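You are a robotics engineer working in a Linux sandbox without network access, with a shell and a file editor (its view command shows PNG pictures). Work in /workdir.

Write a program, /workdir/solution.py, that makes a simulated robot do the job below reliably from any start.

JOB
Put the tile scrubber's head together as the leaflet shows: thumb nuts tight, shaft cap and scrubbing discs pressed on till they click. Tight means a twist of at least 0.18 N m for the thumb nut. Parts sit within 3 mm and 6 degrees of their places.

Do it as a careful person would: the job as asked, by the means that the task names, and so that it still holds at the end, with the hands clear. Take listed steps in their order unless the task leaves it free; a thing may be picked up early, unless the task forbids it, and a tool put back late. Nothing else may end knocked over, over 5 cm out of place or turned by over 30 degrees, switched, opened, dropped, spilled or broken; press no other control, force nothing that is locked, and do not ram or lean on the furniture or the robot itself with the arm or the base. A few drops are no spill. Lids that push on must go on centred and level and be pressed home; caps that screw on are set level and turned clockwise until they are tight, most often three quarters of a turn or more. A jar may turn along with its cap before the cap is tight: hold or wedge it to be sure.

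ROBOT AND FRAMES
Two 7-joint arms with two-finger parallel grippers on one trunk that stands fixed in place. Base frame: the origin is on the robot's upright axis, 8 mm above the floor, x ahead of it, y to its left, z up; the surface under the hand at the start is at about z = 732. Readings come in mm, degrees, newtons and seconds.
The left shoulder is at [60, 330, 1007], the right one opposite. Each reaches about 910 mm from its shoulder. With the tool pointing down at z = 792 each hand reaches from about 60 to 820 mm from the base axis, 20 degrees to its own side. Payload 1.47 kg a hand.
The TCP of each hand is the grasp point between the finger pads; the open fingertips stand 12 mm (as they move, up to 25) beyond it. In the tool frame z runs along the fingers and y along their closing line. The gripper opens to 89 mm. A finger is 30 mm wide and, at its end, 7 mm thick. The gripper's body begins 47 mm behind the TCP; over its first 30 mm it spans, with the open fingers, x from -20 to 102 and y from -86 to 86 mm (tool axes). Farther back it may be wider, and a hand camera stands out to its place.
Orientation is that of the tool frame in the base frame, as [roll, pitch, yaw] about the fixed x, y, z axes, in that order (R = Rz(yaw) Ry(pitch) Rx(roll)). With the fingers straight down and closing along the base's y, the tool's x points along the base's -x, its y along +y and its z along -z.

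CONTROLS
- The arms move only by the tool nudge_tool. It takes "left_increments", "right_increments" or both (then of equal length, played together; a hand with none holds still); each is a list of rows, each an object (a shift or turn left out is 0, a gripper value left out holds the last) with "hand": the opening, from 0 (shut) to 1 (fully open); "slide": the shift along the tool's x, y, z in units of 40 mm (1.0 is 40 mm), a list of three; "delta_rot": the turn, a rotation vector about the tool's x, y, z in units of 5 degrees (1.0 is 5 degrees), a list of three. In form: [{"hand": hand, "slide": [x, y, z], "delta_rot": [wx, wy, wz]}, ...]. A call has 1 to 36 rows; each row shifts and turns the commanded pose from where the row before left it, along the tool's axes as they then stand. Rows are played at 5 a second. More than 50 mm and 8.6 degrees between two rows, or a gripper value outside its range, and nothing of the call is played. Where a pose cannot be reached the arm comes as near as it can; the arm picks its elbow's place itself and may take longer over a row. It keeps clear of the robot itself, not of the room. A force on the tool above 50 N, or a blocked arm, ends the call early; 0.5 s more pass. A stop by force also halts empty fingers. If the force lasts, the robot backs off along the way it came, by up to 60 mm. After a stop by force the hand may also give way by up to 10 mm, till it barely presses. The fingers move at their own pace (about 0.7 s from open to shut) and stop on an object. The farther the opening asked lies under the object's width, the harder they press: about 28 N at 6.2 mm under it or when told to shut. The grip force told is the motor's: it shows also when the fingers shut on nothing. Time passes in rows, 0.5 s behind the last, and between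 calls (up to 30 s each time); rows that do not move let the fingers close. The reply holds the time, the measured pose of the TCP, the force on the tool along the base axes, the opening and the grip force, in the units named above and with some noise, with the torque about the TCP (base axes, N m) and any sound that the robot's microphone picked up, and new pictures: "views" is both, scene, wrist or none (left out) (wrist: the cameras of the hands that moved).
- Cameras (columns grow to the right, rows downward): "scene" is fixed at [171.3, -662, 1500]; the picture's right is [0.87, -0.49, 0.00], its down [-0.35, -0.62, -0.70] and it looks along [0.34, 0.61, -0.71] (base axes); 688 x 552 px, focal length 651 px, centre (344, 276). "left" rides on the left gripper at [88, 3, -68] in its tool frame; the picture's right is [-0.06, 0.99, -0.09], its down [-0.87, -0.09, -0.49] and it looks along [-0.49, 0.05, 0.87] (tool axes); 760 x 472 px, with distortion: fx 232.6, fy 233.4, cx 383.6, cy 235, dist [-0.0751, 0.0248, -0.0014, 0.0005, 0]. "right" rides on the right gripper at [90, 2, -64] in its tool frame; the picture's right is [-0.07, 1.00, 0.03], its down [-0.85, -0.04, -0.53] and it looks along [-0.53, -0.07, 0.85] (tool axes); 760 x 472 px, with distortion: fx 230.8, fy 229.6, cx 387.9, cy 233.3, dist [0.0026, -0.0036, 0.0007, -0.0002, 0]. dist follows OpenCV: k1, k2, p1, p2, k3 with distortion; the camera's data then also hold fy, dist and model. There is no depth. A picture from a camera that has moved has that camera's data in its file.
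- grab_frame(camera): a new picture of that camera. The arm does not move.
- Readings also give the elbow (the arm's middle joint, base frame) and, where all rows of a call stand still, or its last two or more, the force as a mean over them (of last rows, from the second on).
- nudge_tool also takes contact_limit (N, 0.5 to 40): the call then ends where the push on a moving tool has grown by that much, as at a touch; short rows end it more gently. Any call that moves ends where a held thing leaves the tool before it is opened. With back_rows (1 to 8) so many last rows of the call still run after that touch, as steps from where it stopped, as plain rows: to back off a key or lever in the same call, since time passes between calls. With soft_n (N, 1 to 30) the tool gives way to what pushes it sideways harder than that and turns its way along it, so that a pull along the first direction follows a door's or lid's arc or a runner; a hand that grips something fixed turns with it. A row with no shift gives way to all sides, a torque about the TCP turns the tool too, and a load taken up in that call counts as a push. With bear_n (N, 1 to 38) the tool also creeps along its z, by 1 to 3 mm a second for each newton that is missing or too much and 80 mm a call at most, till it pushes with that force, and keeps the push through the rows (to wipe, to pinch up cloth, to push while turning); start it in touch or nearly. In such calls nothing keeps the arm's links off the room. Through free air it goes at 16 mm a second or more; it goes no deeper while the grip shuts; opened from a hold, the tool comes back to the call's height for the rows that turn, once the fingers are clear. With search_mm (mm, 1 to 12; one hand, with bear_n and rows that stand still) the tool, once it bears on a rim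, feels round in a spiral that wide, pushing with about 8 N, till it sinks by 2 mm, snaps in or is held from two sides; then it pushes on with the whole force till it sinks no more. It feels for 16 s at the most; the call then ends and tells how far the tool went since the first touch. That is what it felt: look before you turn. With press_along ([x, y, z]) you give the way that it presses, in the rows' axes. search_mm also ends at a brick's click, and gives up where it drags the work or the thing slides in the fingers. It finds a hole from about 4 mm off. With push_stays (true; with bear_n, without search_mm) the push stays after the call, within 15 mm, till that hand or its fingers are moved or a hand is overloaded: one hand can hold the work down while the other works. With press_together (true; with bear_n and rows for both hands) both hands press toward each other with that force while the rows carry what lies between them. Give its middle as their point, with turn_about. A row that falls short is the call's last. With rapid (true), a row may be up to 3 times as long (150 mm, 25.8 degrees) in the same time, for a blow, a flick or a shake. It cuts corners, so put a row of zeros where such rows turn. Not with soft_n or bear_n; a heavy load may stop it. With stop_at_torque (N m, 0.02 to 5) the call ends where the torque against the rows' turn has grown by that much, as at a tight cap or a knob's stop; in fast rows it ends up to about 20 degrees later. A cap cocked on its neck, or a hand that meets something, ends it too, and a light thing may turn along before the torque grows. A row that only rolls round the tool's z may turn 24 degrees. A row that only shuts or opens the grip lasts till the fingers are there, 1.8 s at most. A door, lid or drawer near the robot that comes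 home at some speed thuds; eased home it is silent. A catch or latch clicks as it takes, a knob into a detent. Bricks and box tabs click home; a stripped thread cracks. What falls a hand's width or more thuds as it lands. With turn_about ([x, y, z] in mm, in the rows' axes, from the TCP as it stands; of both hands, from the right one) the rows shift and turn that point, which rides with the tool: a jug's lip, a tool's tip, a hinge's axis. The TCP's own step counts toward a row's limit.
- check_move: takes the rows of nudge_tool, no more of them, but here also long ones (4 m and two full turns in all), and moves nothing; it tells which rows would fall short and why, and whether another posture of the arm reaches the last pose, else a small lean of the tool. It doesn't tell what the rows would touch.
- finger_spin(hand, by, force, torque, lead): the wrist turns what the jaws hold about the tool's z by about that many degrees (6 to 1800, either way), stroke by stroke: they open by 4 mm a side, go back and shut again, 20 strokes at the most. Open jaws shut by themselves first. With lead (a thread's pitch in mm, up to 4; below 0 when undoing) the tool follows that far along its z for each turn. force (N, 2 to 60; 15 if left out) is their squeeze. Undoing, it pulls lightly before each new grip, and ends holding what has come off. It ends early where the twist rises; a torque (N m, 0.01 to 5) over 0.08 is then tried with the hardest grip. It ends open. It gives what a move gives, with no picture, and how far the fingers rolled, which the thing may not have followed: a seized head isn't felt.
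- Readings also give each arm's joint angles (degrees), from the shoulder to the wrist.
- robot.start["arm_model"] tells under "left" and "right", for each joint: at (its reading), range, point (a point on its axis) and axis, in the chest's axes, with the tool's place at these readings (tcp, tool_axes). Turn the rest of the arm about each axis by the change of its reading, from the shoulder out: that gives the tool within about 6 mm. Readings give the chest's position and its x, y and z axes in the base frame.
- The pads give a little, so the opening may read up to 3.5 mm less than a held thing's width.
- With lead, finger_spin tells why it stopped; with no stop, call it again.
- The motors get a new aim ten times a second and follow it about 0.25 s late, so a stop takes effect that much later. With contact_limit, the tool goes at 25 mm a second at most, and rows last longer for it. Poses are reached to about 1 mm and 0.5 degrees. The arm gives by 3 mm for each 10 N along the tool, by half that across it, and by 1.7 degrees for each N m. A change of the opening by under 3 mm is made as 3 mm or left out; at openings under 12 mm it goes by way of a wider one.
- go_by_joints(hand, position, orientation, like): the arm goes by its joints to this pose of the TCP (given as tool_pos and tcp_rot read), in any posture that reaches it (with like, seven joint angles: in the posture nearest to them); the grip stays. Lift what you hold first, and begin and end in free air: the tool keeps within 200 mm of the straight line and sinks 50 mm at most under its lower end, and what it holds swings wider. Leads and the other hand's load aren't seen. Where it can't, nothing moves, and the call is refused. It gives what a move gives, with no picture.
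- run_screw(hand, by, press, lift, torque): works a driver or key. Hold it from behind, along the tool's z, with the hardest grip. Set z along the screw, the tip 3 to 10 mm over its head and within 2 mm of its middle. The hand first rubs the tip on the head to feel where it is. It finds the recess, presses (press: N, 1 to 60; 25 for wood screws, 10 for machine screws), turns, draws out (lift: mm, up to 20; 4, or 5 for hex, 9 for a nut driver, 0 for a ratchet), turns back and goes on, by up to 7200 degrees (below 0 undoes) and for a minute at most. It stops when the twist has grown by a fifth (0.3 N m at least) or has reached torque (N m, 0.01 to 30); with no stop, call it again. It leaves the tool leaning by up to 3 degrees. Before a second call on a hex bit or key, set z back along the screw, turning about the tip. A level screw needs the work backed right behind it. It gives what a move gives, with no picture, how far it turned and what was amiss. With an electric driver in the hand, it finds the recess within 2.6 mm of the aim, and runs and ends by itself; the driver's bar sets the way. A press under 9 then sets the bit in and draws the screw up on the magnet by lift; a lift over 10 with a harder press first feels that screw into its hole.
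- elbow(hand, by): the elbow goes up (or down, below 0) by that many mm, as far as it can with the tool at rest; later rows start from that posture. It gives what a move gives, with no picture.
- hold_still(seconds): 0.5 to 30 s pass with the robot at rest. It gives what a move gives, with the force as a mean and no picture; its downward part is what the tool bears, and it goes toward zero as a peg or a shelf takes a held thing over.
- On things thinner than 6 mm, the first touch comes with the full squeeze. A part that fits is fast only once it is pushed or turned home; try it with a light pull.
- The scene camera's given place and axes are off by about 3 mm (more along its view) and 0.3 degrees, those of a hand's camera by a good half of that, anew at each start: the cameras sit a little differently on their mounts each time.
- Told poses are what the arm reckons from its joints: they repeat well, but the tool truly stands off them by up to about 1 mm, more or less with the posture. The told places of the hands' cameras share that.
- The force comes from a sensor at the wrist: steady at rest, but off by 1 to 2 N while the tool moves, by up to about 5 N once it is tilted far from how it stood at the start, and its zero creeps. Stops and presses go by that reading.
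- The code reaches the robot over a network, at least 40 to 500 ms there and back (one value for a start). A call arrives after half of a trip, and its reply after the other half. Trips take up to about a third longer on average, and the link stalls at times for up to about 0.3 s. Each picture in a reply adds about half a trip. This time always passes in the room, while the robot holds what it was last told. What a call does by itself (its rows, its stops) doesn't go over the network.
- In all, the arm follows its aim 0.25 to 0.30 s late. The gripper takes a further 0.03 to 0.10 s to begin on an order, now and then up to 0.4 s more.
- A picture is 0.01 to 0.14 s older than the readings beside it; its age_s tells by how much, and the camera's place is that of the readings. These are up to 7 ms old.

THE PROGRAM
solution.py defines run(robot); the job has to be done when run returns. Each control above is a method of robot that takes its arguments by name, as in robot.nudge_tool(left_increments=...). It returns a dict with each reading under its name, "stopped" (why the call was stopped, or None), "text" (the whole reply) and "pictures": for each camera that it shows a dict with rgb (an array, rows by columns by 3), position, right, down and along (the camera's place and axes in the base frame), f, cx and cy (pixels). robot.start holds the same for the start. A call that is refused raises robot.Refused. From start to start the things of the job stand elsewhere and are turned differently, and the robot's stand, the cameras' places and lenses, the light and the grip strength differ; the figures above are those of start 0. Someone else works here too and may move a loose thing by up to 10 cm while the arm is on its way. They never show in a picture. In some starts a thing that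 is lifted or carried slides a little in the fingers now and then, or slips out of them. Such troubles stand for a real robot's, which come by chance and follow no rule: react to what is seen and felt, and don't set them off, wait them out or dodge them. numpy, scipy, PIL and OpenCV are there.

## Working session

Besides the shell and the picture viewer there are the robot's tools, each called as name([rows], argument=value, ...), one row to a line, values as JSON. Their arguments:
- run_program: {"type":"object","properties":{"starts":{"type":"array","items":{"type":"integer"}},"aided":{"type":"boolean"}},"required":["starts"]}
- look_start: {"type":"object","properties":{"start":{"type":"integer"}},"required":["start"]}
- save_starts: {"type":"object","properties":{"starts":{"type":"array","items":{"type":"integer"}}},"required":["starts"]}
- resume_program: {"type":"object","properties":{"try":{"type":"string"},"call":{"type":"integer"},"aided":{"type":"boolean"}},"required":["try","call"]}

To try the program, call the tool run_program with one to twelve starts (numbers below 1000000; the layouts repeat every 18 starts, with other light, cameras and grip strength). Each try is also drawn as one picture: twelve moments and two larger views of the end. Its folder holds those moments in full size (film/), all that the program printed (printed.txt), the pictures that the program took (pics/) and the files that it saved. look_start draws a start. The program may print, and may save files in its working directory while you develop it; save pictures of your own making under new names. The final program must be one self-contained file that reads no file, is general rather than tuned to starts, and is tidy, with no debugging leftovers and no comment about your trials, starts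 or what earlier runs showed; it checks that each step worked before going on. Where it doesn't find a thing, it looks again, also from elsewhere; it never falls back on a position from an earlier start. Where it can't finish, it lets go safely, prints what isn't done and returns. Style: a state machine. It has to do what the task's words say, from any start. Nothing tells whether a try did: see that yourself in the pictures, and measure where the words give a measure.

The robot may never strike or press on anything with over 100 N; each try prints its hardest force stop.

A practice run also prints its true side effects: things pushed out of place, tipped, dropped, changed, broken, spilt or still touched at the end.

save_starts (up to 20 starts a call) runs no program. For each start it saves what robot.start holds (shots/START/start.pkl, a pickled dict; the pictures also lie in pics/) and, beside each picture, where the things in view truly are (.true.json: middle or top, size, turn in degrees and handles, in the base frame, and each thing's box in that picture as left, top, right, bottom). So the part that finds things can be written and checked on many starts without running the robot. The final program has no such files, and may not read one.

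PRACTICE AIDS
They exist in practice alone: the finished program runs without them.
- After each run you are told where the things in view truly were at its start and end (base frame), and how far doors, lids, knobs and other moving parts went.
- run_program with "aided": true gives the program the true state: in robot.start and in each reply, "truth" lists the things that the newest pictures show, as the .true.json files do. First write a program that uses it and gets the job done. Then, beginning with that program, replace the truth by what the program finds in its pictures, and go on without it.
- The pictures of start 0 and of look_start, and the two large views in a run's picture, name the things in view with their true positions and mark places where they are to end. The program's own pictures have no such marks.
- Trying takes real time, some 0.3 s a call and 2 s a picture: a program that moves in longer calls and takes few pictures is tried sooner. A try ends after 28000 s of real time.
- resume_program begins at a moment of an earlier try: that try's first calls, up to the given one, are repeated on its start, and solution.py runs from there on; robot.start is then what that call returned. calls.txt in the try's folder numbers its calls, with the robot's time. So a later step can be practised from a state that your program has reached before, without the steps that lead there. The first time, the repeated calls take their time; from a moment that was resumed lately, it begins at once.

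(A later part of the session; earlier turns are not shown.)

```bash
cd /workdir && cat src/c_view.py src/d_fit.py src/e_find.py
```

```text
# ---------------------------------------------------------------------------------------------
# Pictures, and fitting shapes to their edges
# ---------------------------------------------------------------------------------------------

def sample(image, uv):
    """Bilinear samples of an image at any array of pixel positions."""
    flat = uv.reshape(-1, 2).astype(np.float32)
    count = len(flat)
    flat = np.vstack([flat, np.zeros((512 - count % 512, 2), np.float32)]).reshape(-1, 512, 2)
    values = cv2.remap(image, flat, None, cv2.INTER_LINEAR, borderMode=cv2.BORDER_REPLICATE)
    return values.reshape(-1, *image.shape[2:])[:count].reshape(uv.shape[:-1] + image.shape[2:])


class View:
    """A picture with its camera. mount is the correction of the camera's told pose."""

    def __init__(self, picture, mount=np.zeros(6), tool=None, opening=None):
        self.rgb = np.asarray(picture["rgb"])
        axes = np.array([picture[k] for k in ("right", "down", "along")], float).T
        self.told = Pose(picture["position"], Rotation.from_matrix(axes).as_matrix())
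        self.focal = np.array([picture["f"], picture.get("fy", picture["f"])])
        self.centre = np.array([picture["cx"], picture["cy"]])
        self.dist = np.asarray(picture.get("dist", np.zeros(5)), float)
        self.tool, self.blockers = tool, None
        self.remount(mount)
        self.tones = cv2.GaussianBlur(np.sqrt(self.rgb + np.float32(6)), (0, 0), 0.7)
        self.clear = np.zeros(self.rgb.shape[:2], np.uint8)
        self.clear[4:-4, 4:-4] = 1
        if tool is not None:
            self.mask_hand(opening)

    def remount(self, mount):
        self.pose = self.told @ Pose(mount[:3], turn(mount[3:]))

    def mask_hand(self, opening):
        tip, inner = tip_reach(opening), opening / 2
        blocks = [((-15, 15), (inner, inner + 8), (-25, tip)),
                  ((-17, 17), (inner + 3, inner + 14), (-25, tip - 20)),
                  ((-20, 20), (inner + 3, inner + 40), (-45, tip - 40))]
        for block, side in itertools.product(blocks, (1, -1)):
            corners = np.array(list(itertools.product(*block))) * [1, side, 1]
            uv = self.project(self.tool.place(corners)).round().astype(np.int32)
            cv2.fillConvexPoly(self.clear, cv2.convexHull(uv), 0)
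        self.clear[int(self.project(self.tool.place([0.0, 0.0, -40.0]))[1]):] = 0

    def project(self, points):
        local = self.pose.local(points)
        xy = local[..., :2] / np.maximum(local[..., 2:], 1.0)
        xy = xy * np.minimum(1, 2.6 / np.maximum(norm(xy), 1e-9))[..., None]
        x, y = xy[..., 0], xy[..., 1]
        k1, k2, p1, p2, k3 = self.dist
        r2 = x * x + y * y
        gain = 1 + r2 * (k1 + r2 * (k2 + r2 * k3))
        bent = np.stack([x * gain + 2 * p1 * x * y + p2 * (r2 + 2 * x * x),
                         y * gain + 2 * p2 * x * y + p1 * (r2 + 2 * y * y)], -1)
        return bent * self.focal + self.centre

    def shows(self, points):
        ahead = unit(self.pose.local(points))[..., 2] > 0.45
        return ahead & (sample(self.clear, self.project(points)) > 0)

    def sees(self, points):
        """As shows, but not behind the blockers, a shape in the base frame."""
        return self.shows(points) & (~self.blockers.hides(points, self.pose.p, -1.0) if self.blockers else True)

    def outline(self, shape, pose):
        """The shape's edge points in sight: in its own frame, as pixels, and their normals."""
        points, tangents = shape.edges_seen_from(pose.local(self.pose.p))
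        keep = self.sees(pose.place(points))
        points, tangents = points[keep], tangents[keep]
        uv = self.project(pose.place(points))
        along = unit(self.project(pose.place(points + 0.1 * tangents)) - uv)
        return points, uv, along[:, ::-1] * [1, -1]

    def nearest_edges(self, uv, normals, reach):
        """For each pixel the offset along its normal to the best edge, and that edge's weight."""
        steps = np.arange(-reach - 1, reach + 1.01, 0.5)
        lines = uv[:, None] + steps[:, None] * normals[:, None]
        aside = (normals[:, ::-1] * [1, -1])[:, None]
        left, middle, right = (sample(self.tones, lines + k * aside) for k in (-1, 0, 1))
        profile = (left + middle + right) / 3
        across = norm(profile[:, 2:] - profile[:, :-2])
        skew = norm(right - left)[:, 2:-2] / 2
        before, here, after = across[:, :-2], across[:, 1:-1], across[:, 2:]
        strength = here ** 2 / (here ** 2 + 2 * skew ** 2 + FAINT_EDGE ** 2)
        strength *= (here >= before) & (here > after)
        offsets = steps[2:-2]
        best = np.argmax(strength * np.sqrt(here) * np.exp(-(offsets / reach) ** 2), 1)
        a, b, c, weight = (v[np.arange(len(uv)), best] for v in (before, here, after, strength))
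        peak = np.clip((c - a) / np.maximum(2 * b - a - c, 1e-6), -1, 1)
        return offsets[best] + 0.25 * peak, weight

    @cached_property
    def grain(self):
        """Per pixel the direction of its edge, as a vector at twice the angle, and that edge's weight."""
        dx, dy = (cv2.Sobel(self.tones, cv2.CV_32F, k, 1 - k, scale=1 / 8) for k in (1, 0))
        terms = np.stack([dx * dx - dy * dy, 2 * dx * dy, dx * dx + dy * dy], -1).sum(2)
        return terms / (terms[..., 2:] + np.float32(FAINT_EDGE ** 2 + 15 * np.median(terms[::4, ::4, 2])))

    def agreement(self, shape, pose, shifts):
        """How well the edges run along the shape's outline, for each shift of its pose."""
        points, _, normals = self.outline(shape, pose)
        if len(points) < 12:
            return np.zeros(len(shifts))
        few = slice(None, None, 1 + len(points) // 80)
        x, y = normals[few].T
        grain = sample(self.grain, self.project(pose.place(points[few]) + shifts[:, None]))
        return np.mean(grain[..., 0] * (x * x - y * y) + grain[..., 1] * 2 * x * y, 1)

    def footprint(self, hulls):
        """Mask of the pixels that these sets of points cover."""
        mask = np.zeros_like(self.clear)
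        for hull in hulls:
            if self.shows(hull).any():
                cv2.fillConvexPoly(mask, cv2.convexHull(self.project(hull).round().astype(np.int32)), 1)
        return mask

    def worth(self, points):
        """How well this picture shows these places: the nearer the better."""
        return self.shows(points) * (200 / norm(points - self.pose.p)) ** 4


FAINT_EDGE = 0.25


def tip_reach(opening):
    """How far the fingertips stand beyond the TCP."""
    return float(np.interp(opening, [0, 14, 26, 40, 56, 70, 89], [24.1, 24.7, 24.7, 23.7, 21.5, 18.6, 12.3]))


SHIFT, SPIN, ON_PIN, ON_GROUND, LEVEL, FREE = (0, 1, 2), (5,), (2, 5), (0, 1, 5), (0, 1, 2, 5), (0, 1, 2, 3, 4, 5)
MOUNT_PLAY = np.array([2.0, 2.0, 3.0, 0.2, 0.2, 0.2])


def fit(shape, pose, views, free=FREE, reaches=(4, 3, 2, 1.5, 1.5), mount=None):
    """Draw a pose onto the edges in the views.

    free lists the components of Pose.changed that may vary. A given camera mount is refined in
    place along with the pose. Returns the pose and the share of its outline that lies on edges.
    """
    free = [k for k in free if k < 5 or shape.period]
    stiffness = np.concatenate([np.full(len(free), 0.05), [] if mount is None else 4 / MOUNT_PLAY ** 2])
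    size = len(stiffness)

    def varied(step):
        change = np.zeros(6)
        change[free] = step[:len(free)]
        return pose.changed(np.concatenate([change[:3], pose.R @ change[3:]]))

    def misses(step):
        trial, parts = varied(step), []
        for view, points, edges, normals in matches:
            if mount is not None:
                view.remount(mount + step[-6:])
            parts.append(np.sum((view.project(trial.place(points)) - edges) * normals, 1))
        return np.concatenate(parts)

    for reach in reaches:
        matches, weights = [], []
        for view in views:
            points, uv, normals = view.outline(shape, pose)
            offsets, weight = view.nearest_edges(uv, normals, reach)
            matches.append((view, points, uv + offsets[:, None] * normals, normals))
            weights.extend(weight)
        if len(weights) < 12:
            return pose, 0.0
        step, weights = np.zeros(size), np.array(weights)
        base = misses(step)
        slopes = np.array([(misses(0.01 * e) - base) / 0.01 for e in np.eye(size)]).reshape(size, len(base)).T
        strain = stiffness * np.concatenate([np.zeros(len(free)), [] if mount is None else mount])
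        for _ in range(6):
            trust = weights / (1 + ((base + slopes @ step) / (0.35 * reach)) ** 2)
            weighted = slopes.T * trust
            step = -np.linalg.solve(weighted @ slopes + np.diag(stiffness), weighted @ base + strain)
        remaining = misses(step)
        pose = varied(step)
        if mount is not None:
            mount += step[-6:]
    return pose, float(np.mean(weights * np.exp(-(remaining / 1.2) ** 2)))


def best_fit(shape, guesses, views, free=FREE, keep=3):
    """The best fit from several first guesses; only the most promising ones are followed up."""
    rough = sorted((fit(shape, g, views, free, (4, 2)) for g in guesses), key=lambda f: -f[1])
    return max((fit(shape, pose, views, free, (3, 2, 1.5, 1.5)) for pose, _ in rough[:keep]), key=lambda f: f[1])


def spun(shape, pose, count=4):
    """Guesses that differ by a turn about the shape's axis."""
    spins = np.arange(count) * shape.period / count if shape.period else [0]
    return [pose @ standing(np.zeros(3), spin) for spin in spins]


def scattered(pose, step, heights=(0,)):
    """Guesses a step aside from this pose, at each of these heights over it."""
    return [pose.shifted(way) for way in itertools.product((0, step, -step), (0, step, -step), heights)]


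def calibrate(views, mount, rough):
    """Fit the bare housing and correct the camera's mount. The first view is one from above."""
    pose, _ = best_fit(HOUSING, spun(HOUSING, rough, 30), views[:1], SPIN)
    pose = standing(pose.p, wrap(pose.spin, HOUSING.period))
    seen_at = [best_fit(HOUSING, scattered(pose, 3.5, (0, 3.5, -3.5)), [view], SHIFT)[0].p - pose.p for view in views]
    terms = np.vstack([np.hstack([np.eye(3), -view.told.R]) for view in views] + [0.2 * np.eye(6)[3:]])
    answer = np.linalg.lstsq(terms, np.concatenate([*seen_at, np.zeros(3)]), rcond=None)[0]
    mount[:3] += answer[3:]
    for view in views:
        view.remount(mount)
    return fit(HOUSING, pose.shifted(answer[:3]), views, LEVEL, mount=mount)


def ground_grid(xs, ys, z):
    return np.stack(np.broadcast_arrays(xs[:, None], ys[None, :], float(z)), -1)


def find_red_ring(views, heights):
    """Rough pose of the housing, and the share of its rim that shows red in the best view."""
    step = 3.0
    xs, ys = np.arange(150, 900, step), np.arange(-550, 550, step)
    radii = norm(ground_grid(np.arange(-30, 31) * step, np.arange(-30, 31) * step, 0))
    ring, inside = np.abs(radii - RIM_RADIUS + 2) < 4, radii < 55
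    kernel = ring / ring.sum() - inside / inside.sum()
    best = (-1.0, None, 0.0)
    for z in heights:
        grid = ground_grid(xs, ys, z + RIM_HEIGHT)
        votes = []
        for view in views:
            tones = sample(view.tones, view.project(grid))
            red = (tones[..., 0] > 1.22 * tones[..., 1:].max(-1)) & view.shows(grid)
            votes.append(cv2.filter2D(red.astype(np.float32), -1, kernel, borderType=cv2.BORDER_CONSTANT))
        total = np.sum(votes, 0)
        cell = np.unravel_index(np.argmax(total), total.shape)
        if total[cell] > best[0]:
            best = (total[cell], standing(at_height(grid[cell], z)), max(v[cell] for v in votes))
    return best[1:]


def find_rim(view, rough):
    """The housing's place from its rim, in a view from above."""
    ring, _ = find_red_ring([view], rough.p[2] + np.arange(-20, 31, 5))
    return best_fit(RIM, scattered(ring, 2.5, range(-20, 33, 4)), [view], SHIFT)[0]
```

```bash
cd /workdir && cat src/e_scene.py
```

```text
# ---------------------------------------------------------------------------------------------
# The bench: the housing in its stops, the board under it and the parts round it
# ---------------------------------------------------------------------------------------------

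BOARD_MIDDLE, BOARD_HALF_SIZE, BOARD_THICKNESS = np.array([-15.5, 0.0]), np.array([159.5, 390.5]), 12.0
MAT_CORNERS = [np.append(BOARD_MIDDLE + way * (BOARD_HALF_SIZE - 2), 0)
               for way in ((1, 1), (1, -1), (-1, -1), (-1, 1))]
MAT = Shape([(np.linspace(a, b, 60), np.tile(unit(b - a), (60, 1)))
             for a, b in zip(MAT_CORNERS, np.roll(MAT_CORNERS, 1, 0))], period=360)
LABEL = np.array(list(itertools.product((-165, -157), (-52, 52), [0])))
FIXTURE = [(0, 0, 86, 0, 54), (0, 0, 68, 0, 71), (97, 0, 19, 0, 38), (120, 0, 20, 0, 38)] + [
    (x, side * y, radius, 0, 33) for x, y, radius in ((102, 24, 12), (-39, 83, 8)) for side in (1, -1)]
FIXTURE_IN_DETAIL = [(0, 0, 83, 0, FLOOR_HEIGHT), *FIXTURE[2:], *HOUSING.smooth,
                     *((x, y, 3.3, 0, RIM_HEIGHT) for x, y, _ in circle(RIM_RADIUS - 1.5, 0, count=90)[0])]
LANDMARKS = [*map(rims, FIXTURE), *(circle(5, 0, corner)[0] for corner in MAT_CORNERS), LABEL]

SEARCH_MARGIN = 70.0
UPRIGHT, LEANING, TIPPED = (0,), (0, 16, 25, 38), (0, 16, 25, 38, 52, 66, 80, 90, 104, 130, 160, 180)
SEARCH_PASSES = ((21, (COVER, DISC, GEAR), UPRIGHT), (21, (DISC, GEAR), LEANING),
                 (7, (PINION, BUSH, NUT, CAP), UPRIGHT), (7, (PINION, BUSH, NUT, CAP), TIPPED),
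                 (21, (DISC, GEAR), TIPPED))
GONE, FAIR_FIT, GOOD_FIT, SURE_FIT = 0.18, 0.33, 0.46, 0.52


def attitudes(shape, tilts, spin):
    """Ways in which a shape may lie, with bearings counted from spin."""
    for tilt in tilts:
        count = max(1, 4 * int(np.ceil(5 * np.sin(np.radians(tilt)) - 0.01)))
        for angle in spin + np.arange(count) * 360 / count:
            yield from spun(shape, Pose(np.zeros(3), turn(tilt * toward(angle))), 3)


def best_views(views, p, count=4):
    worth = [float(view.worth(p)) for view in views]
    return [views[k] for k in np.argsort(worth)[::-1][:count] if worth[k] > max(0.1, 0.25 * max(worth))]


def colour_matches(part, views):
    """Whether the part's warmth, and its brightness against the pictures', suit its kind."""
    values = []
    for view in views:
        body = part.middle + 0.8 * (part.hull - part.middle)
        tones = view.tones[(view.footprint([body]) & view.clear) > 0]
        if len(tones):
            red, green, blue = np.percentile(tones, 70, axis=0)
            values.append((red / blue, green / np.median(view.tones[::8, ::8, 1])))
    warmth, brightness = np.mean(values, 0) if values else (0, 0)
    return {"brass": warmth > 1.27, "black": warmth < 1.27 and brightness < 1.15,
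            "pale": warmth < 1.27 and brightness > 0.75}[part.kind.colour]


def measure(kind, guesses, views, free):
    """The part that fits best. Its score is high only if its outline shows on all sides."""
    pose, share = best_fit(kind.shape, guesses, views, free)
    part, weakest = Part(kind, pose), []
    for view in views:
        _, uv, normals = view.outline(kind.shape, pose)
        if len(uv) > 12:
            offsets, weights = view.nearest_edges(uv, normals, 2)
            sides = bearing((uv - view.project(part.middle)).T) // 60
            hits = weights * np.exp(-(offsets / 1.5) ** 2)
            weakest.append(np.mean(sorted(hits[sides == side].mean() for side in set(sides))[:2]))
    in_sight = min(1, 2 * np.mean([view.sees(part.hull) for view in views] or 0))
    part.score = float(in_sight * np.cbrt(share * np.mean(weakest) ** 2)) if weakest else 0.0
    return part


def gap_to(obstacles, points):
    """The least gap between the points and the obstacles; a gap in height counts threefold."""
    aside = level_distance(points[..., None, :], obstacles) - obstacles[:, 2]
    return np.maximum(aside, 3 * (points[..., 2:] - obstacles[:, 3])).min((-1, -2), initial=np.inf)


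def disc_of_offsets(radius, step):
    steps = np.arange(-(radius // step), radius // step + 1) * step
    offsets = ground_grid(steps, steps, 0).reshape(-1, 3)
    return offsets[norm(offsets) <= radius]


def best_of(kind, found, views, free):
    """The part that fits best, from pairs of a rough score and a pose."""
    guesses = [pose for _, pose in sorted(found, key=lambda f: -f[0])[:16]]
    if kind is COVER:
        guesses += [fit(SEARCH_SHAPES[kind], guess, views, free, (14, 10, 7, 5))[0] for guess in guesses]
        guesses = spun(kind.shape, best_fit(SEARCH_SHAPES[kind], guesses, views, free)[0], 24)
    return measure(kind, guesses, views, free)


class Bench:
    def __init__(self, housing):
        self.housing = self.board = housing
        self.loose, self.fitted = [], []
        self.left_from, self.mirages = [], []   # where parts have gone from, and where a closer look found none

    def beyond_board(self, points):
        """Level distance from the board, below zero on it."""
        beyond = np.abs(self.board.local(points)[..., :2] - BOARD_MIDDLE) - BOARD_HALF_SIZE
        return np.maximum(beyond[..., 0], beyond[..., 1])

    def ground(self, points, margin=0.0):
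        return self.housing.p[2] - BOARD_THICKNESS * (self.beyond_board(points) > margin)

    def supports(self, part):
        hull = part.hull
        obstacles = self.obstacles()
        rests = min(hull[:, 2] - self.ground(hull, 3)) < 4 or gap_to(obstacles, hull) < 12
        return rests and min(hull[:, 2] - self.ground(hull, -5)) > -7 and gap_to(obstacles, part.middle[None]) > 0

    def vacant(self, p, radius):
        return all(level_distance(p, part.middle) > max(radius, part.kind.shape.radius) for part in self.loose)

    def missing(self, kind):
        return len(kind.places) - sum(part.kind is kind for part in self.loose + self.fitted)

    def cells(self, step, margin):
        half = BOARD_HALF_SIZE + margin
        xs, ys = (np.arange(a, b, step) for a, b in zip(BOARD_MIDDLE - half, BOARD_MIDDLE + half))
        return self.board.place(ground_grid(xs, ys, 0))

    def unexplained(self, views, size):
        """Places where edges of all directions crowd that belong to no known thing, the strongest first."""
        known = [*map(self.housing.place, LANDMARKS), *(part.hull for part in self.loose + self.fitted)]
        cells = self.cells(2.0, SEARCH_MARGIN)
        cells[..., 2] = ndimage.gaussian_filter(self.ground(cells), 8) + min(size, 16)
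        total, weight = 0.0, 0.05
        for view in views:
            free = view.clear > cv2.dilate(view.footprint(known), np.ones((5, 5), np.uint8))
            grain = sample(cv2.blur(np.dstack([view.grain, free]) * free[..., None], (3, 3)), view.project(cells))
            grain = cv2.GaussianBlur(grain, (0, 0), size / 2)
            worth = view.worth(cells)
            total += worth * (grain[..., 2] - norm(grain[..., :2]))
            weight += worth * (grain[..., 3] + 0.1)
        crowd = total / weight
        peaks = (crowd == ndimage.maximum_filter(crowd, size + 2)) & (crowd > 0.09)
        return cells[peaks][np.argsort(-crowd[peaks])]

    def identify(self, kind, near, views, tilts):
        """The best fit of this kind lying on the ground near this place, tilted by about one of tilts."""
        shape, views = SEARCH_SHAPES.get(kind, kind.shape), best_views(views, near)
        offsets = disc_of_offsets(9 + shape.radius / 2, 1.5)
        found = []
        for attitude in attitudes(shape, tilts, self.board.spin):
            pose = attitude.shifted(near - attitude.place(shape.middle))
            hull = pose.place(shape.hull[::2]) + offsets[:, None]
            shifts = offsets + np.max(self.ground(hull, -2) - hull[..., 2], 1)[:, None] * UP
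            scores = sum(view.agreement(shape, pose, shifts) for view in views[:3]) + np.zeros(len(shifts))
            found.append((scores.max(), pose.shifted(shifts[np.argmax(scores)])))
        return best_of(kind, found, views, ON_GROUND if tilts == UPRIGHT else FREE)

    def identify_aloft(self, kind, near, views, tilts):
        """As identify, for a part up to 40 mm over this place: one view gives its bearing, the others its range."""
        shape, views = SEARCH_SHAPES.get(kind, kind.shape), best_views(views, near + 20 * UP)
        offsets, rough, found = disc_of_offsets(26, 1.5), [], []
        if not views:
            return Part(kind, Pose(near), 0.0)
        first = max(views, key=lambda view: view.sees(near + offsets[::7] + 8 * UP).mean() + unit(view.pose.p - near)[2])
        for attitude, rise in itertools.product(attitudes(shape, tilts, self.board.spin), (0, 12, 24, 36)):
            pose = attitude.shifted(near + rise * UP - at_height(attitude.place(shape.middle),
                                                                 attitude.place(shape.hull)[:, 2].min()))
            scores = first.agreement(shape, pose, offsets)
            rough.append((scores.max(), pose.shifted(offsets[np.argmax(scores)])))
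        for _, pose in sorted(rough, key=lambda f: -f[0])[:60]:
            shifts = np.arange(-9, 10)[:, None] * unit(pose.place(shape.middle) - first.pose.p)
            scores = sum(view.agreement(shape, pose, shifts) for view in views)
            found.append((scores.max(), pose.shifted(shifts[np.argmax(scores)])))
        return best_of(kind, found, views, FREE)

    def hunt(self, kind, near, views, least=FAIR_FIT):
        """Look for a missing part on the ground and on top of other things, from this place outward."""
        fits = [part for part in self.search(views, least=SURE_FIT) if part.kind is kind or part.score > GOOD_FIT]
        obstacles, tiles = self.obstacles(), []
        deck = NUT.seat if any(part.kind is COVER for part in self.fitted) else FLOOR_HEIGHT
        for offset in sorted(disc_of_offsets(175, 50 if kind is COVER else 35), key=norm):
            tile = at_height(near + offset, self.housing.p[2] + 2)
            if level_distance(tile, self.housing.p) < RIM_RADIUS + 18:
                tiles.append(tile + deck * UP)
            elif norm(offset) < 100 + kind.shape.radius and gap_to(obstacles, tile[None]) < 10 + kind.shape.radius:
                tiles.append(tile)
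        for tilts, tile in itertools.product(((0, 7, 12), LEANING[1:], TIPPED[len(LEANING):]), tiles):
            if self.missing(kind) and (kind is not COVER or tilts[0] < 30):
                fits.append(self.identify_aloft(kind, tile, views, tilts))
                self.admit(fits[-1:], views, SURE_FIT, aloft=True)
        note("hunted", len(fits), *[(round(f.score, 2), round(f.pose.tilt), self.housing.local(f.middle).round()) for f in sorted(fits, key=lambda f: -f.score)[:4]])  #D
        self.admit(fits, views, least, aloft=True)

    def search(self, views, passes=SEARCH_PASSES, least=GOOD_FIT):
        """Add to the loose parts those missing ones that the views show well. Returns the doubtful ones."""
        doubtful = []
        for size, kinds, tilts in passes:
            if not any(map(self.missing, kinds)):
                continue
            count = sum(map(self.missing, LEAFLET_ORDER)) + (10 if tilts == UPRIGHT else 3)
            for near in self.unexplained(views, size)[:count]:
                fits = [self.identify(kind, near, views, tilts) for kind in kinds
                        if self.missing(kind) and self.vacant(near, 0)]
                self.admit(fits, views, least)
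                doubtful += fits
        return [part for part in doubtful if self.vacant(part.middle, part.kind.shape.radius)]

    def admit(self, parts, views, least, aloft=False):
        for part in sorted(parts, key=lambda part: -part.score):
            apart = aloft or self.vacant(part.middle, part.kind.shape.radius)
            doubt = 0.08 * sum(norm(part.middle - p) < 12 for p in self.mirages)
            if (part.score > least + doubt and self.missing(part.kind) and apart and self.supports(part)
                    and colour_matches(part, best_views(views, part.middle))):
                part.pose = part.pose.shifted(max(0, *(self.ground(part.hull, -5) - part.hull[:, 2])) * UP)
                self.loose.append(part)

    def refresh(self, view, near):
        """Follow the loose parts round this place, and look for those that have gone."""
        for part in list(self.loose):
            if level_distance(part.middle, near) < 150 and view.sees(part.hull).mean() > 0.7:
                score = measure(part.kind, scattered(part.pose, 2), [view], ON_GROUND).score
                if score < (FAIR_FIT if self.stands_on_board(part) else GONE):
                    note("gone", part.kind.name, self.housing.local(part.middle), score)  #D
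                    self.loose.remove(part)
                    self.left_from.append(part.middle)
        if any(level_distance(p, near) < 150 for p in self.left_from):
            self.search([view], [step for step in SEARCH_PASSES if step[2] == UPRIGHT])

    def audit(self, kind, views):
        """Count as missing those fitted parts of this kind whose places show bare."""
        for part in [part for part in self.fitted if part.kind is kind]:
            clear = [view for view in best_views(views, part.middle) if view.sees(part.hull).mean() > 0.45]
            if clear: note("audit", part.kind.name, len(clear), measure(part.kind, spun(part.kind.shape, part.pose), clear, ON_GROUND).score)  #D
            if clear and measure(kind, spun(kind.shape, part.pose), clear, ON_GROUND).score < GONE:
                self.fitted.remove(part)

    def free_places(self, kind):
        return [place for place in self.housing.place(kind.places)
                if all(part.kind is not kind or level_distance(part.pose.p, place) > 10 for part in self.fitted)]

    @property
    def travel_height(self):
        """High enough for the fingers to pass a part that has fallen onto the housing."""
        kind = next(filter(self.free_places, LEAFLET_ORDER), DISC)
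        return 165.0 if kind in (COVER, DISC) else 140.0

    @property
    def carry_height(self):
        """Of a carried part over the board: low, unless another part is unaccounted for."""
        return 42.0 if sum(map(self.missing, LEAFLET_ORDER)) > 1 else 16.0

    def stands_on_board(self, part):
        return part.pose.tilt < 7 and abs(part.pose.p[2] - self.housing.p[2]) < 4

    def follow_housing(self, view):
        """Measure the housing again, with what is fitted to it: it has some play in its stops."""
        edges, smooth, rough = [(HOUSING.points, HOUSING.tangents)], list(HOUSING.smooth), []
        for part in self.fitted:
            shape, (x, y, z) = part.kind.shape, self.housing.local(part.pose.p)
            smooth += list(shape.smooth + [x, y, 0, z, z])
            rough += list(shape.solids + [x, y, 0, z, z])
            if shape.period:
                edges += [circle(radius, z + top, np.array([x, y, 0])) for _, _, radius, _, top in shape.smooth]
            else:
                edges.append((shape.points + [x, y, z], shape.tangents))
        guesses = [pose @ standing(np.zeros(3), spin) for pose in scattered(self.housing, 2) for spin in (0, 2.5, -2.5)]
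        housing, share = best_fit(Shape(edges, smooth, rough, HOUSING.period), guesses, [view], ON_GROUND)
        note("housing", share, housing.p - self.housing.p, housing.spin - self.housing.spin)  #D
        if share > FAIR_FIT:
            self.move_housing(housing)

    def move_housing(self, pose):
        for part in self.fitted:
            part.pose = pose @ self.housing.inverse() @ part.pose
        self.housing = pose

    def obstacles(self, apart_from=()):
        """Upright cylinders (x, y, radius, top) that the hand has to keep clear of."""
        found = [(*self.housing.place([x, y, 0])[:2], radius, self.housing.p[2] + top)
                 for x, y, radius, _, top in FIXTURE_IN_DETAIL]
        for part in self.loose + self.fitted:
            for solid in part.kind.shape.solids if part not in apart_from else []:
                hull = part.pose.place(rims(solid))
                middle = hull.mean(0)
                found.append((*middle[:2], level_distance(hull, middle).max(), hull[:, 2].max()))
        return np.array(found)

    def blockers(self):
        """The housing and what is fitted to it, as a shape in the base frame."""
        fixed = self.obstacles(apart_from=self.loose)
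        return Shape(RIM_EDGES, rough=np.insert(fixed, 3, self.housing.p[2], axis=1))
```

```bash
cd /workdir && cat src/f_arm.py src/g_plan.py
```

```text
# ---------------------------------------------------------------------------------------------
# The arms
# ---------------------------------------------------------------------------------------------

FINGERS_DOWN = np.diag([1.0, -1.0, -1.0])
FULL_OPENING, FULL_STRETCH = 89.0, 640.0


class Trouble(Exception):
    """A step did not go as planned."""


def tool_pose(p, heading, lean=np.zeros(3)):
    """Fingers down, the camera's side toward heading, then leant by a level rotation vector."""
    return Pose(p, turn(lean) @ turn(UP * heading) @ FINGERS_DOWN)


def pitched(p, heading, pitch):
    """Fingers down, then swung toward the camera's side by pitch, which lifts the camera."""
    return tool_pose(p, heading, pitch * toward(heading - 90))


def heading_and_lean(tool):
    flipped = Pose(tool.p, tool.R @ FINGERS_DOWN)
    return flipped.spin, lean_to(flipped.axis)


def rows_through(poses):
    steps = [a.inverse() @ b for a, b in zip(poses, poses[1:])]
    return [{"slide": (step.p / 40).tolist(), "delta_rot": (turn_vector(step.R) / 5).tolist()} for step in steps]


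class Arm:
    """One arm, moved by absolute poses."""

    def __init__(self, robot, name):
        self.robot, self.name = robot, name
        self.side = 1 if name == "left" else -1
        start = robot.start
        self.shoulder = np.add(start["chest position"], [60, 330 * self.side, 0])
        self.rest = np.array([350.0, 430.0 * self.side, 1010.0])
        self.mount, self.board_level, self.parked, self.heard = np.zeros(6), None, False, ""
        self.read(start)
        self.aim = self.pose

    def read(self, reply):
        self.reply = reply
        own = {k[len(self.name) + 1:]: v for k, v in reply.items() if k.startswith(self.name)}
        self.pose = Pose(own["tool_pos"], Rotation.from_euler("xyz", own["tcp_rot"], degrees=True).as_matrix())
        self.opening, self.force = own["grip_width"], np.array(own["contact_force"])
        self.torque = np.array(own["wrist_torque"])
        self.joints = np.array(own["joint angles"])
        self.heard += str(reply.get("heard") or "")
        self.stopped = reply["stopped"] or next((k for k in own if "out of reach" in k), None)

    def call(self, control, **arguments):
        """Run a control that moves the arm by itself."""
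        self.read(getattr(self.robot, control)(hand=self.name, **arguments))
        self.aim = self.pose

    @property
    def contorted(self):
        """Whether the elbow has wandered aside or the wrist has folded over."""
        return abs(self.joints[2]) > 25 or self.joints[5] < 20

    def park(self):
        """Go to the rest place at the side, which also gives the elbow its usual place again."""
        if not self.parked:
            self.call("go_by_joints", position=self.rest.tolist(), orientation=[180, 0, 90 * self.side],
                      like=[-19, -20, 0, 120, 0, 80, 71])
            self.parked = not self.stopped

    def play(self, rows, **options):
        self.parked = False
        self.read(self.robot.nudge_tool(**{self.name + "_increments": rows}, **options))

    def outward(self, p):
        return bearing(p - self.shoulder)

    def stretch(self, tool):
        """Distance from the shoulder to the wrist with the tool at this pose."""
        flange = tool.place([0, 0, -247.0]) - self.shoulder
        along = flange @ tool.axis
        return np.hypot(norm(flange - along * tool.axis) - 76, along)

    def within_reach(self, tool):
        while self.stretch(tool) > FULL_STRETCH:
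            tool = tool.shifted(-2 * toward(self.outward(tool.p)))
        return tool

    def wrist_angle(self, tool):
        return wrap(heading_and_lean(tool)[0] - self.outward(tool.p))

    def way(self, goals, stride=45.0, swing=8.0):
        """Poses in short steps from the aim through the goals; a long turn goes the way that the wrist allows."""
        poses, wrist = [self.aim], self.side * self.joints[6]
        for start, goal in zip([self.aim, *goals], goals):
            (heading, lean), (end_heading, end_lean) = heading_and_lean(start), heading_and_lean(goal)
            wrist += wrap(self.wrist_angle(start) - wrist) + self.outward(start.p) - self.outward(goal.p)
            sweep = wrap(end_heading - heading)
            if abs(sweep) > 25 or level_distance(start.p, goal.p) > 80:
                sweep = wrap(wrist + sweep) - wrist
            wrist += sweep
            count = np.ceil(max(norm(goal.p - start.p) / stride, (abs(sweep) + norm(end_lean - lean)) / swing, 1) - 0.01)
            poses += [tool_pose(start.p + share * (goal.p - start.p), heading + share * sweep,
                                lean + share * (end_lean - lean)) for share in np.arange(1, count + 1) / count]
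        return poses

    def can_follow(self, goals):
        poses = self.way(goals)
        rows = rows_through([poses[int(k)] for k in np.linspace(0, len(poses) - 1, min(len(poses), 24))])
        return "every row is in reach" in self.robot.check_move(**{self.name + "_increments": rows})["text"]

    def move(self, *goals, opening=None, stride=45.0, **options):
        """Go straight from goal to goal. Returns whether the arm got to the last without a stop."""
        rows = rows_through(self.way(goals, stride))
        if opening is not None:
            rows[0]["hand"] = opening / FULL_OPENING
        for first in range(0, len(rows), 36):
            self.play(rows[first:first + 36], **options)
            if self.stopped:
                break
        miss = self.miss(goals[-1])
        self.aim = self.pose if self.stopped or norm(miss[:3]) > 4 else goals[-1].changed(-0.3 * miss)
        return not self.stopped

    def go(self, *goals, **options):
        if not self.move(*goals, **options):
            raise Trouble(f"the {self.name} arm was stopped: {self.stopped}")

    def miss(self, goal):
        return np.concatenate([goal.p - self.pose.p, turn_vector(goal.R @ self.pose.R.T)])

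    def settle(self, goal, tolerance=0.3, tries=5):
        """Trim the aim until the fingertips stand where they would with the tool at goal."""
        tips = [0, 0, 25.0]
        for _ in range(tries):
            miss = self.miss(goal)
            if level_distance(goal.place(tips), self.pose.place(tips)) < tolerance and abs(miss[2]) < 0.8 \
                    and norm(miss[3:]) < 0.5:
                break
            self.shift(0.6 * miss)

    def shift(self, change, **options):
        """Move the aim by a step as in Pose.changed, keeping any trim."""
        return self.move(self.aim.changed(np.concatenate([change, np.zeros(6 - len(change))])), **options)

    def set_opening(self, opening):
        self.play([{"hand": opening / FULL_OPENING}])

    def bear(self, force, rows=5, **options):
        """Creep along the fingers until they push with this force."""
        self.play([{}] * rows, bear_n=force, **options)
        self.aim = self.pose

    def roll(self, angle, rows, **options):
        """Turn about the fingers, clockwise from above."""
        self.play([{"delta_rot": [0, 0, angle / rows / 5]}] * rows, **options)
        self.aim = self.pose

    def look(self):
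        picture = self.robot.grab_frame(camera=self.name)["pictures"][self.name]
        return View(picture, self.mount, self.pose, self.opening)


# ---------------------------------------------------------------------------------------------
# Planning: where the hand fits
# ---------------------------------------------------------------------------------------------

LEAFLET_FOOT, LEAFLET_SLOPE = 165.0, 0.4
PITCH_RANGE = (-20.0, 62.0)
IMPOSSIBLE = 1000.0
CAMERA = np.array([90.0, 0.0, -70.0])
HEADINGS = np.arange(0, 360, 15.0)


def hand_points(opening):
    """Points on the fingers, the camera and the wrist, in the tool's frame."""
    profile = [(0, 0), (0, 7), (17, 12.5), (33, 12.5), (44, 29), (55, 45), (75, 45)]
    fingers = [(x, side * (opening / 2 + out), tip_reach(opening) - back)
               for back, out in profile for x in np.linspace(-15, 15, 5) for side in (1, -1)]
    body = list(itertools.product((-20, 40, 70, 90, 108), (-22, 0, 22), (-50, -95)))
    return np.vstack([fingers, body, *(circle(55, z, count=12)[0] for z in (-130, -200, -300))])


def reach_cost(arm, tool):
    stretch = arm.stretch(tool)
    to_other_hand = level_distance(tool.place([0, 0, -100]), arm.rest * [1, -1, 1])
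    if stretch > FULL_STRETCH or stretch < 115 or to_other_hand < 240:
        return IMPOSSIBLE
    return max(0, stretch - 600, (230 - stretch) / 3) / 20 + stretch / 1000


def hand_cost(bench, obstacles, arm, tool, opening):
    """How awkward the hand is here: for its reach, its wrist, the things round it and the leaflet behind."""
    points = tool.place(hand_points(opening))
    behind, _, height = bench.board.local(points).T
    over_ground = np.minimum(np.maximum(bench.beyond_board(points), 3 * height), 3 * (height + BOARD_THICKNESS))
    gap = min(gap_to(obstacles, points), over_ground.min())
    trespass = max(0, np.max(behind - LEAFLET_FOOT - LEAFLET_SLOPE * height))
    wrist = abs(arm.wrist_angle(tool))
    if gap < 0.5 or wrist > 166:
        return IMPOSSIBLE
    reach = max(reach_cost(arm, tool.shifted(-back * tool.axis)) for back in (0, 50))
    return reach + 12 / min(gap, 12) + (trespass / 8) ** 2 + max(0, wrist - 100) / 100


@dataclass
class Grasp:
    tool: Pose      # in the part's frame
    width: float
    opening: float
    pitch: float    # of the hand, when the part is upright
    square: bool    # the grip in which the part can be fitted

    def stand_off(self, part):
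        """The hand's pose just before the fingers pass the part."""
        tool = part.pose @ self.tool
        return tool.shifted((tool.local(part.hull)[:, 2].min() - tip_reach(self.width) - 8) * tool.axis)


def grasps_of(part, square):
    """Grasps with their costs: only the square ones, or all in which the pads meet one cylinder alone."""
    kind, hull = part.kind, part.kind.shape.hull
    if square:
        height = kind.tip_height + tip_reach(kind.width)
        for heading, (play, cost) in itertools.product(HEADINGS, ((16, 0), (8, 1))):
            yield cost, Grasp(tool_pose(UP * height, heading), kind.width, kind.width + play, 0.0, True)
        return
    downhill = bearing(part.pose.R[2]) if part.pose.tilt > 7 else 0
    pitches = (0, -20, 15, 30, 45, 60, 70, 80, 90, 100, 110, -45, -70, -90, -120, 135, 148, 160, 170, 180)
    waists = [(radius, (foot + top) / 2) for _, _, radius, foot, top in kind.shape.solids if radius < 35]
    waists += [(radius, top - 1.5) for _, _, radius, foot, top in kind.shape.smooth if top - foot > 15]
    for heading, pitch in itertools.product(HEADINGS + downhill, pitches):
        hand = pitched(np.zeros(3), heading, pitch)
        across, along = (part.pose.R @ hand.R)[2, 1:]
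        if along > -0.46 or abs(across) > 0.42:
            continue
        askew = abs(pitch - np.clip(pitch, *PITCH_RANGE))
        cost = abs(pitch) / 60 + 3 * (1 + along) + 5 * abs(across) + min((askew / 14) ** 2, 12 + askew / 30)
        for (radius, height), aside, depth in itertools.product(waists, (0, 4, -4, 7, -7, 11, -11), (8, 5, 3, 1.5, -1)):
            tip = tip_reach(2 * radius)
            tool = hand.shifted(UP * height - hand.place([aside, 0, tip - depth]))
            x, y, z = tool.local(hull).T
            if not np.any((np.abs(x) < 16) & (np.abs(y) > radius + 0.5) & (z < tip + 1)):
                for play in (12, 6, 3):
                    yield (cost + (aside / 7) ** 2 + 9 / (depth + 2) + 12 / play,
                           Grasp(tool, 2 * radius, 2 * radius + play, pitch, False))
    if abs(part.pose.tilt - 90) < 25 and kind.shape.radius < 20:
        length = kind.shape.height
        for swing, side, aside, past in itertools.product((0, 20, -20), (1, -1), (0, 6, -6, 11, -11), (3, -2)):
            along = -toward(downhill + swing)
            hand = Pose(kind.shape.middle, np.array([np.cross(side * UP, along), side * UP, along]).T)
            tool = Pose(hand.place([aside, 0, past - tip_reach(length)]), hand.R)
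            yield 22 + (aside / 7) ** 2 - past / 3, Grasp(tool, length, length + 8, 0.0, False)


def ranked_grasps(bench, arms, part, square, failed):
    """Possible pairs of arm and grasp, the best first. Hand poses like the failed ones rank low."""
    obstacles, options = bench.obstacles(apart_from=[part]), []
    obstacles = obstacles[level_distance(obstacles, part.middle) - obstacles[:, 2] < 130]
    for (cost, grasp), arm in itertools.product(grasps_of(part, square), arms):
        tool = part.pose @ grasp.tool
        hidden = gap_to(obstacles, np.linspace(part.middle, tool.place(CAMERA), 40)[:20]) < 0
        takes_more = gap_to(obstacles, tool.place(hand_points(grasp.width - 6))) < 0
        cost += 2 * hidden + 10 * takes_more + 5 * sum(abs(tool.R[:, 1] @ pose.R[:, 1]) > 0.8 for pose in failed)
        options.append((cost + hand_cost(bench, obstacles, arm, tool, grasp.opening), arm, grasp))
    note("grasp costs", np.sort([o[0] for o in options])[:3])  #D
    return [option[1:] for option in sorted(options, key=lambda o: o[0]) if option[0] < IMPOSSIBLE]


def carry_cost(bench, arm, *places):
    return sum(reach_cost(arm, tool_pose(at_height(p, bench.housing.p[2] + 105), 0)) for p in places)


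def ranked_set_downs(bench, arms, arm, part, grasp, place):
    """Poses of the hand that stand its part on a free spot from where an arm can take it to its place."""
    obstacles, radius = bench.obstacles(), part.kind.shape.radius
    spots = bench.cells(20, -min(radius + 35, 70)).reshape(-1, 3)
    room = gap_to(obstacles + [0, 0, 0, 100], spots[:, None]) - radius
    costs = np.where(room > 3, 120 / np.clip(room, 3, 70), IMPOSSIBLE) + level_distance(spots, part.middle) / 300
    costs += [carry_cost(bench, arm, spot) + min(carry_cost(bench, a, spot, place) for a in arms) for spot in spots]
    middle = grasp.tool.local(part.kind.shape.middle)
    lowest = np.vstack([grasp.tool.local(part.kind.shape.hull), hand_points(grasp.width) + UP])
    options = []
    pitches = {np.clip(grasp.pitch, PITCH_RANGE[0] - more, PITCH_RANGE[1] + more) for more in (0, 13)}
    for k, heading, pitch in itertools.product(np.argsort(costs)[:20], HEADINGS, pitches):
        hand = pitched(np.zeros(3), heading, pitch)
        tool = hand.shifted(spots[k] - at_height(hand.place(middle), hand.place(lowest)[:, 2].min()))
        straight_wrist = abs(grasp.pitch) * abs(abs(arm.wrist_angle(tool)) - 70) / 3000
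        options.append((costs[k] + straight_wrist + max(abs(grasp.pitch - pitch), 15) / 4 + abs(pitch) / 20
                        + hand_cost(bench, obstacles, arm, tool.shifted(3 * UP), grasp.opening), tool))
    note("set down costs", np.sort([o[0] for o in options])[:3])  #D
    return [tool for cost, tool in sorted(options, key=lambda o: o[0]) if cost < IMPOSSIBLE]


def next_pairing(bench, arms, parts, places):
    """The part to take next and its place, such that few parts have to change hands."""
    def cost(pair):
        part, place = pair
        return min(8, *(carry_cost(bench, arm, part.middle, place) for arm in arms)) - part.score

    plans = [list(zip(parts, order)) for order in itertools.permutations(places)]
    return min(min(plans, key=lambda plan: sum(map(cost, plan))), key=cost)


def route(bench, arm, goal):
    """Up, across and down. Near the leaflet the hand draws back before it turns."""
    ends = [arm.within_reach(Pose(at_height(pose.p, max(pose.p[2], bench.housing.p[2] + bench.travel_height)),
                                  pose.R)) for pose in (arm.aim, goal)]
    turning = norm(turn_vector(goal.R @ arm.aim.R.T)) > 20
    back = [pose.shifted(min(0, 90 - bench.board.local(pose.p)[0]) * bench.board.R[:, 0]) for pose in ends if turning]
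    poses = [arm.aim]
    for pose in (ends[0], *back, ends[1], goal):
        if norm(pose.p - poses[-1].p) > 2 or norm(turn_vector(pose.R @ poses[-1].R.T)) > 1:
            poses.append(pose)
    return poses[1:] or [goal]


def low_route(bench, arm, goal, load):
    """The way for a hand that carries these points: it climbs only as far as the things in its way require."""
    points = np.vstack([hand_points(arm.opening), load])
    track = arm.way([Pose(at_height(pose.p, arm.aim.p[2]), pose.R) for pose in route(bench, arm, goal)], stride=22)
    obstacles = np.vstack([bench.obstacles(), [0, 0, np.inf, bench.housing.p[2] + bench.carry_height - 8]])
    lifts = []
    for pose in track:
        placed = pose.place(points)
        near = level_distance(placed[:, None], obstacles) < obstacles[:, 2] + 10
        lifts.append(max(0, np.max((obstacles[:, 3] + 8 - placed[:, 2:])[near])))
    lifts = np.maximum.accumulate([*lifts, goal.p[2] - arm.aim.p[2]])[1:]
    lifts = [np.max(lifts[k:] - 20 * np.arange(len(lifts) - k)) for k in range(len(lifts))]
    return [arm.within_reach(pose.shifted(lift * UP)) for pose, lift in zip(track, lifts)] + [goal]
```

```bash
cd /workdir && sed -n 1,260p src/h_job.py
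```

```text
# ---------------------------------------------------------------------------------------------
# The job, as a state machine: each state is a method that returns the next one
# ---------------------------------------------------------------------------------------------

TIGHT = 0.27
THREAD_PITCH = 1.0
SEAT_TOLERANCE = 3.0
PRESS_FORCE = 38.0
TRIES_PER_PART = 14
FASTENED = (CAP, NUT, DISC)


class Job:
    def __init__(self, robot):
        self.robot = robot
        self.arms = [Arm(robot, "right"), Arm(robot, "left")]
        self.bench = None
        self.part = self.place = self.grasp = None
        self.held = None        # the part's pose in the tool's frame, while it is gripped
        self.failed = []        # poses of the hand in which it did not get hold of the part
        self.tries = self.tries_at_survey = self.silent_presses = 0

    def run(self):
        state = self.locate
        while state:
            note("STATE", state.__name__)  #D
            try:
                state = state()
            except (Trouble, self.robot.Refused) as trouble:
                print(f"{state.__name__}: {trouble}")
                note("TROUBLE", str(trouble)[:150])  #D
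                self.tries += 1
                state = None if state == self.finish else self.recover
            if state and self.tries >= TRIES_PER_PART:
                state = self.finish

    # Helpers

    @property
    def to_do(self):
        return [kind for kind in LEAFLET_ORDER for _ in (self.bench.free_places(kind) if self.bench else kind.places)]

    @property
    def in_hand(self):
        return self.arm.pose @ self.held

    @property
    def height(self):
        """Of the held part's underside over the board."""
        return self.in_hand.p[2] - self.bench.housing.p[2]

    def level(self, p, height):
        return at_height(p, self.bench.housing.p[2] + height)

    def use(self, arm):
        """Work with this arm from now on; the other one goes out of the way."""
        if arm is not self.arm or arm.contorted:
            self.withdraw()
        self.arm = arm
        if arm.board_level:
            self.bench.move_housing(Pose(at_height(self.bench.housing.p, arm.board_level), self.bench.housing.R))

    def rise(self, more=0.0):
        arm, height = self.arm, self.bench.travel_height + more
        stages = [arm.within_reach(Pose(self.level(arm.aim.p, h), arm.aim.R)) for h in np.arange(height, 0, -40)[::-1]]
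        stages = [pose for pose in stages if pose.p[2] > arm.aim.p[2] + 3]
        if stages:
            arm.move(*stages)

    def withdraw(self):
        if self.bench:
            self.rise(40)
        self.arm.park()

    def travel(self, goal, opening=None):
        self.rise()
        self.arm.go(*route(self.bench, self.arm, goal), opening=opening)

    def way_with_load(self, goal):
        return low_route(self.bench, self.arm, goal, self.held.place(self.part.kind.shape.hull))

    def lower(self, by, force=4.0, stride=5.0):
        """Go down until something is touched; returns whether it was."""
        touched = not self.arm.shift(-by * UP, contact_limit=force, stride=stride)
        self.check_grip()
        return touched

    def check_grip(self):
        if self.held and abs(self.arm.opening - self.grasp.width) > 4:
            raise Trouble(f"the {self.part.kind.name} is not in the grip as it should be")

    def let_go(self, play=8.0):
        self.arm.set_opening(min(self.arm.opening + play, FULL_OPENING))
        self.held = None

    def look(self):
        view = self.arm.look()
        view.blockers = self.bench.blockers()
        return view

    def look_round(self, near):
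        """Close views of this place from several sides."""
        bench = self.bench
        self.use(min(self.arms, key=lambda arm: level_distance(arm.shoulder, near)))
        arm, views, last = self.arm, [], None
        heading = bench.board.spin + 90 * arm.side
        for back, aside in ((110, 0), (50, 70), (0, 0), (50, -70)):
            p = bench.board.local(near - back * toward(heading) + aside * toward(heading + 90))
            p = bench.board.place(np.minimum(p, [LEAFLET_FOOT - 40, np.inf, np.inf]))
            height = 75 if level_distance(near, bench.housing.p) > 270 else bench.travel_height - 15
            pose = arm.within_reach(tool_pose(self.level(p, height), heading))
            if views:
                arm.go(pose)
            else:
                self.travel(pose, opening=60)
            views.append(self.look())
        return views

    # States

    def locate(self):
        """Find the housing, and calibrate each hand's camera on it."""
        views = [View(picture) for picture in self.robot.start["pictures"].values()]
        for arm in self.arms[::-1]:
            arm.park()
        if self.tries:
            views = [View(self.robot.grab_frame(camera="scene")["pictures"]["scene"])]
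        rough, share = find_red_ring(views, np.arange(730, 776, 15))
        if share < 0.4:
            raise Trouble("the housing is not in sight")
        self.bench = Bench(rough)
        for arm in self.arms:
            self.use(arm)
            views, arm.mount[:] = [], 0
            for aside, pitch, ahead, height in ((90, 25, -10, 160), (90, -25, -15, 120), (-90, -25, -15, 120),
                                                (-90, 30, 0, 110)):
                heading = arm.outward(rough.p) + aside * arm.side
                arm.go(arm.within_reach(pitched(rough.p + ahead * toward(heading) + height * UP, heading, pitch)))
                views.append(arm.look())
                if len(views) == 1:
                    rough = find_rim(views[0], rough)
            housing, share = calibrate(views, arm.mount, rough)
            note("calib", arm.name, housing.p, housing.spin, share, arm.mount)  #D
            if share < 0.48:
                raise Trouble("the housing does not look as expected")
            self.bench.housing = self.bench.board = rough = housing
            arm.board_level = housing.p[2]
        return self.survey

    def survey(self):
        """Look over the whole board, and closely at what stays unexplained."""
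        bench, views = self.bench, []
        for arm in sorted(self.arms, key=lambda arm: arm is not self.arm):
            self.use(arm)
            for y in (-20, 110, 240, 370):
                pose = pitched(bench.board.place([-15, y * arm.side, 165]), bench.board.spin + 90 * arm.side, 17)
                self.travel(arm.within_reach(pose), FULL_OPENING)
                views.append(self.look())
        bench.board, _ = fit(MAT, bench.housing, views, ON_GROUND)
        bench.loose, bench.left_from, self.tries_at_survey = [], [], self.tries
        kind = self.to_do[0]
        bench.audit(kind, views)
        doubtful = bench.search(views)
        for near in bench.unexplained(views, 7)[:4]:
            if bench.missing(kind):
                bench.search(self.look_round(near))
        if bench.missing(kind):
            bench.hunt(kind, bench.housing.p, views + self.look_round(bench.housing.p))
        bench.admit(doubtful, views, FAIR_FIT)
        report(self)  #D
        if not any(part.kind is kind for part in bench.loose):
            self.tries += 3
            raise Trouble(f"no {kind.name} is in sight")
        return self.choose

    def choose(self):
        """Settle which part goes where next. One that is on its place already is finished there."""
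        if not self.to_do:
            return self.finish
        bench, kind = self.bench, self.to_do[0]
        parts = [part for part in bench.loose if part.kind is kind]
        if not parts or self.tries > self.tries_at_survey + 3:
            return self.survey
        places = bench.free_places(kind)
        slack = kind.pin_top - kind.seat - 3 if kind in FASTENED else SEAT_TOLERANCE
        for part, place in itertools.product(parts, places):
            off = part.pose.p - place - kind.seat * UP
            if part.pose.tilt < 7 and norm(off[:2]) < 5 and off[2] < slack:
                bench.loose.remove(part)
                self.part, self.place = part, bench.housing.local(place)
                return self.fasten
        in_the_way = [part for part in parts if level_distance(part.hull, bench.housing.p).min() < RIM_RADIUS - 2]
        self.part, place = next_pairing(bench, self.arms, in_the_way or parts, places)
        self.place = bench.housing.local(place)
        note("PART", kind.name, bench.housing.local(self.part.middle), self.part.pose.tilt, "to", self.place)  #D
        return self.approach if bench.stands_on_board(self.part) else self.inspect

    def retrieve(self):
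        """Find the part that was last in the hand."""
        bench, kind, near = self.bench, self.part.kind, self.arm.pose.p
        self.part = None
        bench.hunt(kind, near, self.look_round(near))
        report(self)  #D
        return self.survey if bench.missing(kind) else self.choose

    def inspect(self):
        """Measure a part that does not stand squarely on the board."""
        bench, part = self.bench, self.part
        views = self.look_round(part.middle)
        bench.loose.remove(part)
        self.part = max(bench.identify(part.kind, part.middle, views, LEANING if part.pose.tilt < 30 else TIPPED),
                        measure(part.kind, scattered(part.pose, 1.5), views, FREE), key=lambda seen: seen.score)
        bench.admit([self.part], views, FAIR_FIT, aloft=True)
        note("inspected", bench.housing.local(self.part.middle), self.part.pose.tilt, self.part.score)  #D
        if self.part not in bench.loose:
            bench.mirages.append(part.middle)
            bench.hunt(part.kind, part.middle, views, GOOD_FIT)
            self.part = None
            raise Trouble(f"the {part.kind.name} is not where it was seen")
        return self.approach

    def approach(self):
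        """Choose an arm and a grasp, and check from above that nothing has moved."""
        bench, part = self.bench, self.part
        place = bench.housing.place(self.place)
        through = [arm for arm in self.arms if carry_cost(bench, arm, part.middle, place) < IMPOSSIBLE]
        options = []
        if bench.stands_on_board(part):
            part.pose = standing(self.level(part.pose.p, 0), part.pose.spin)
            best = sorted(through, key=lambda arm: carry_cost(bench, arm, part.middle, place))[:1]
            options = ranked_grasps(bench, best, part, True, self.failed)
            options = options or ranked_grasps(bench, self.arms, part, True, self.failed)
        for arm, self.grasp in (options or ranked_grasps(bench, self.arms, part, False, self.failed))[:40:2]:
            self.use(arm)
            tool = self.grasp.stand_off(part)
            if arm.can_follow([*route(bench, arm, tool), part.pose @ self.grasp.tool]):
                break
        else:
            raise Trouble(f"no hand can get at the {part.kind.name}")
        note("grasp", arm.name, heading_and_lean(tool), self.grasp.pitch, self.grasp.width, self.grasp.opening, self.grasp.tool.local(part.kind.shape.middle))  #D
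        self.travel(arm.within_reach(Pose(self.level(tool.p, bench.travel_height), tool.R)), self.grasp.opening)
        known = list(bench.loose)
        self.view_from_above = self.look()
        bench.refresh(self.view_from_above, part.middle)
        if part not in bench.loose or any(other not in known for other in bench.loose):
            raise Trouble("something has been moved")
        return self.pick

    def pick(self):
        """Measure the part from close by, grip it and lift it."""
        arm, part, grasp = self.arm, self.part, self.grasp
        if grasp.square:
            part.pose = standing(self.level(part.pose.p, 0), part.pose.spin)
        self.failed.append(grasp.stand_off(part))
        arm.go(grasp.stand_off(part), stride=30)
        view = self.look()
        seen = measure(part.kind, scattered(part.pose, 1.5), [view], ON_GROUND)
```

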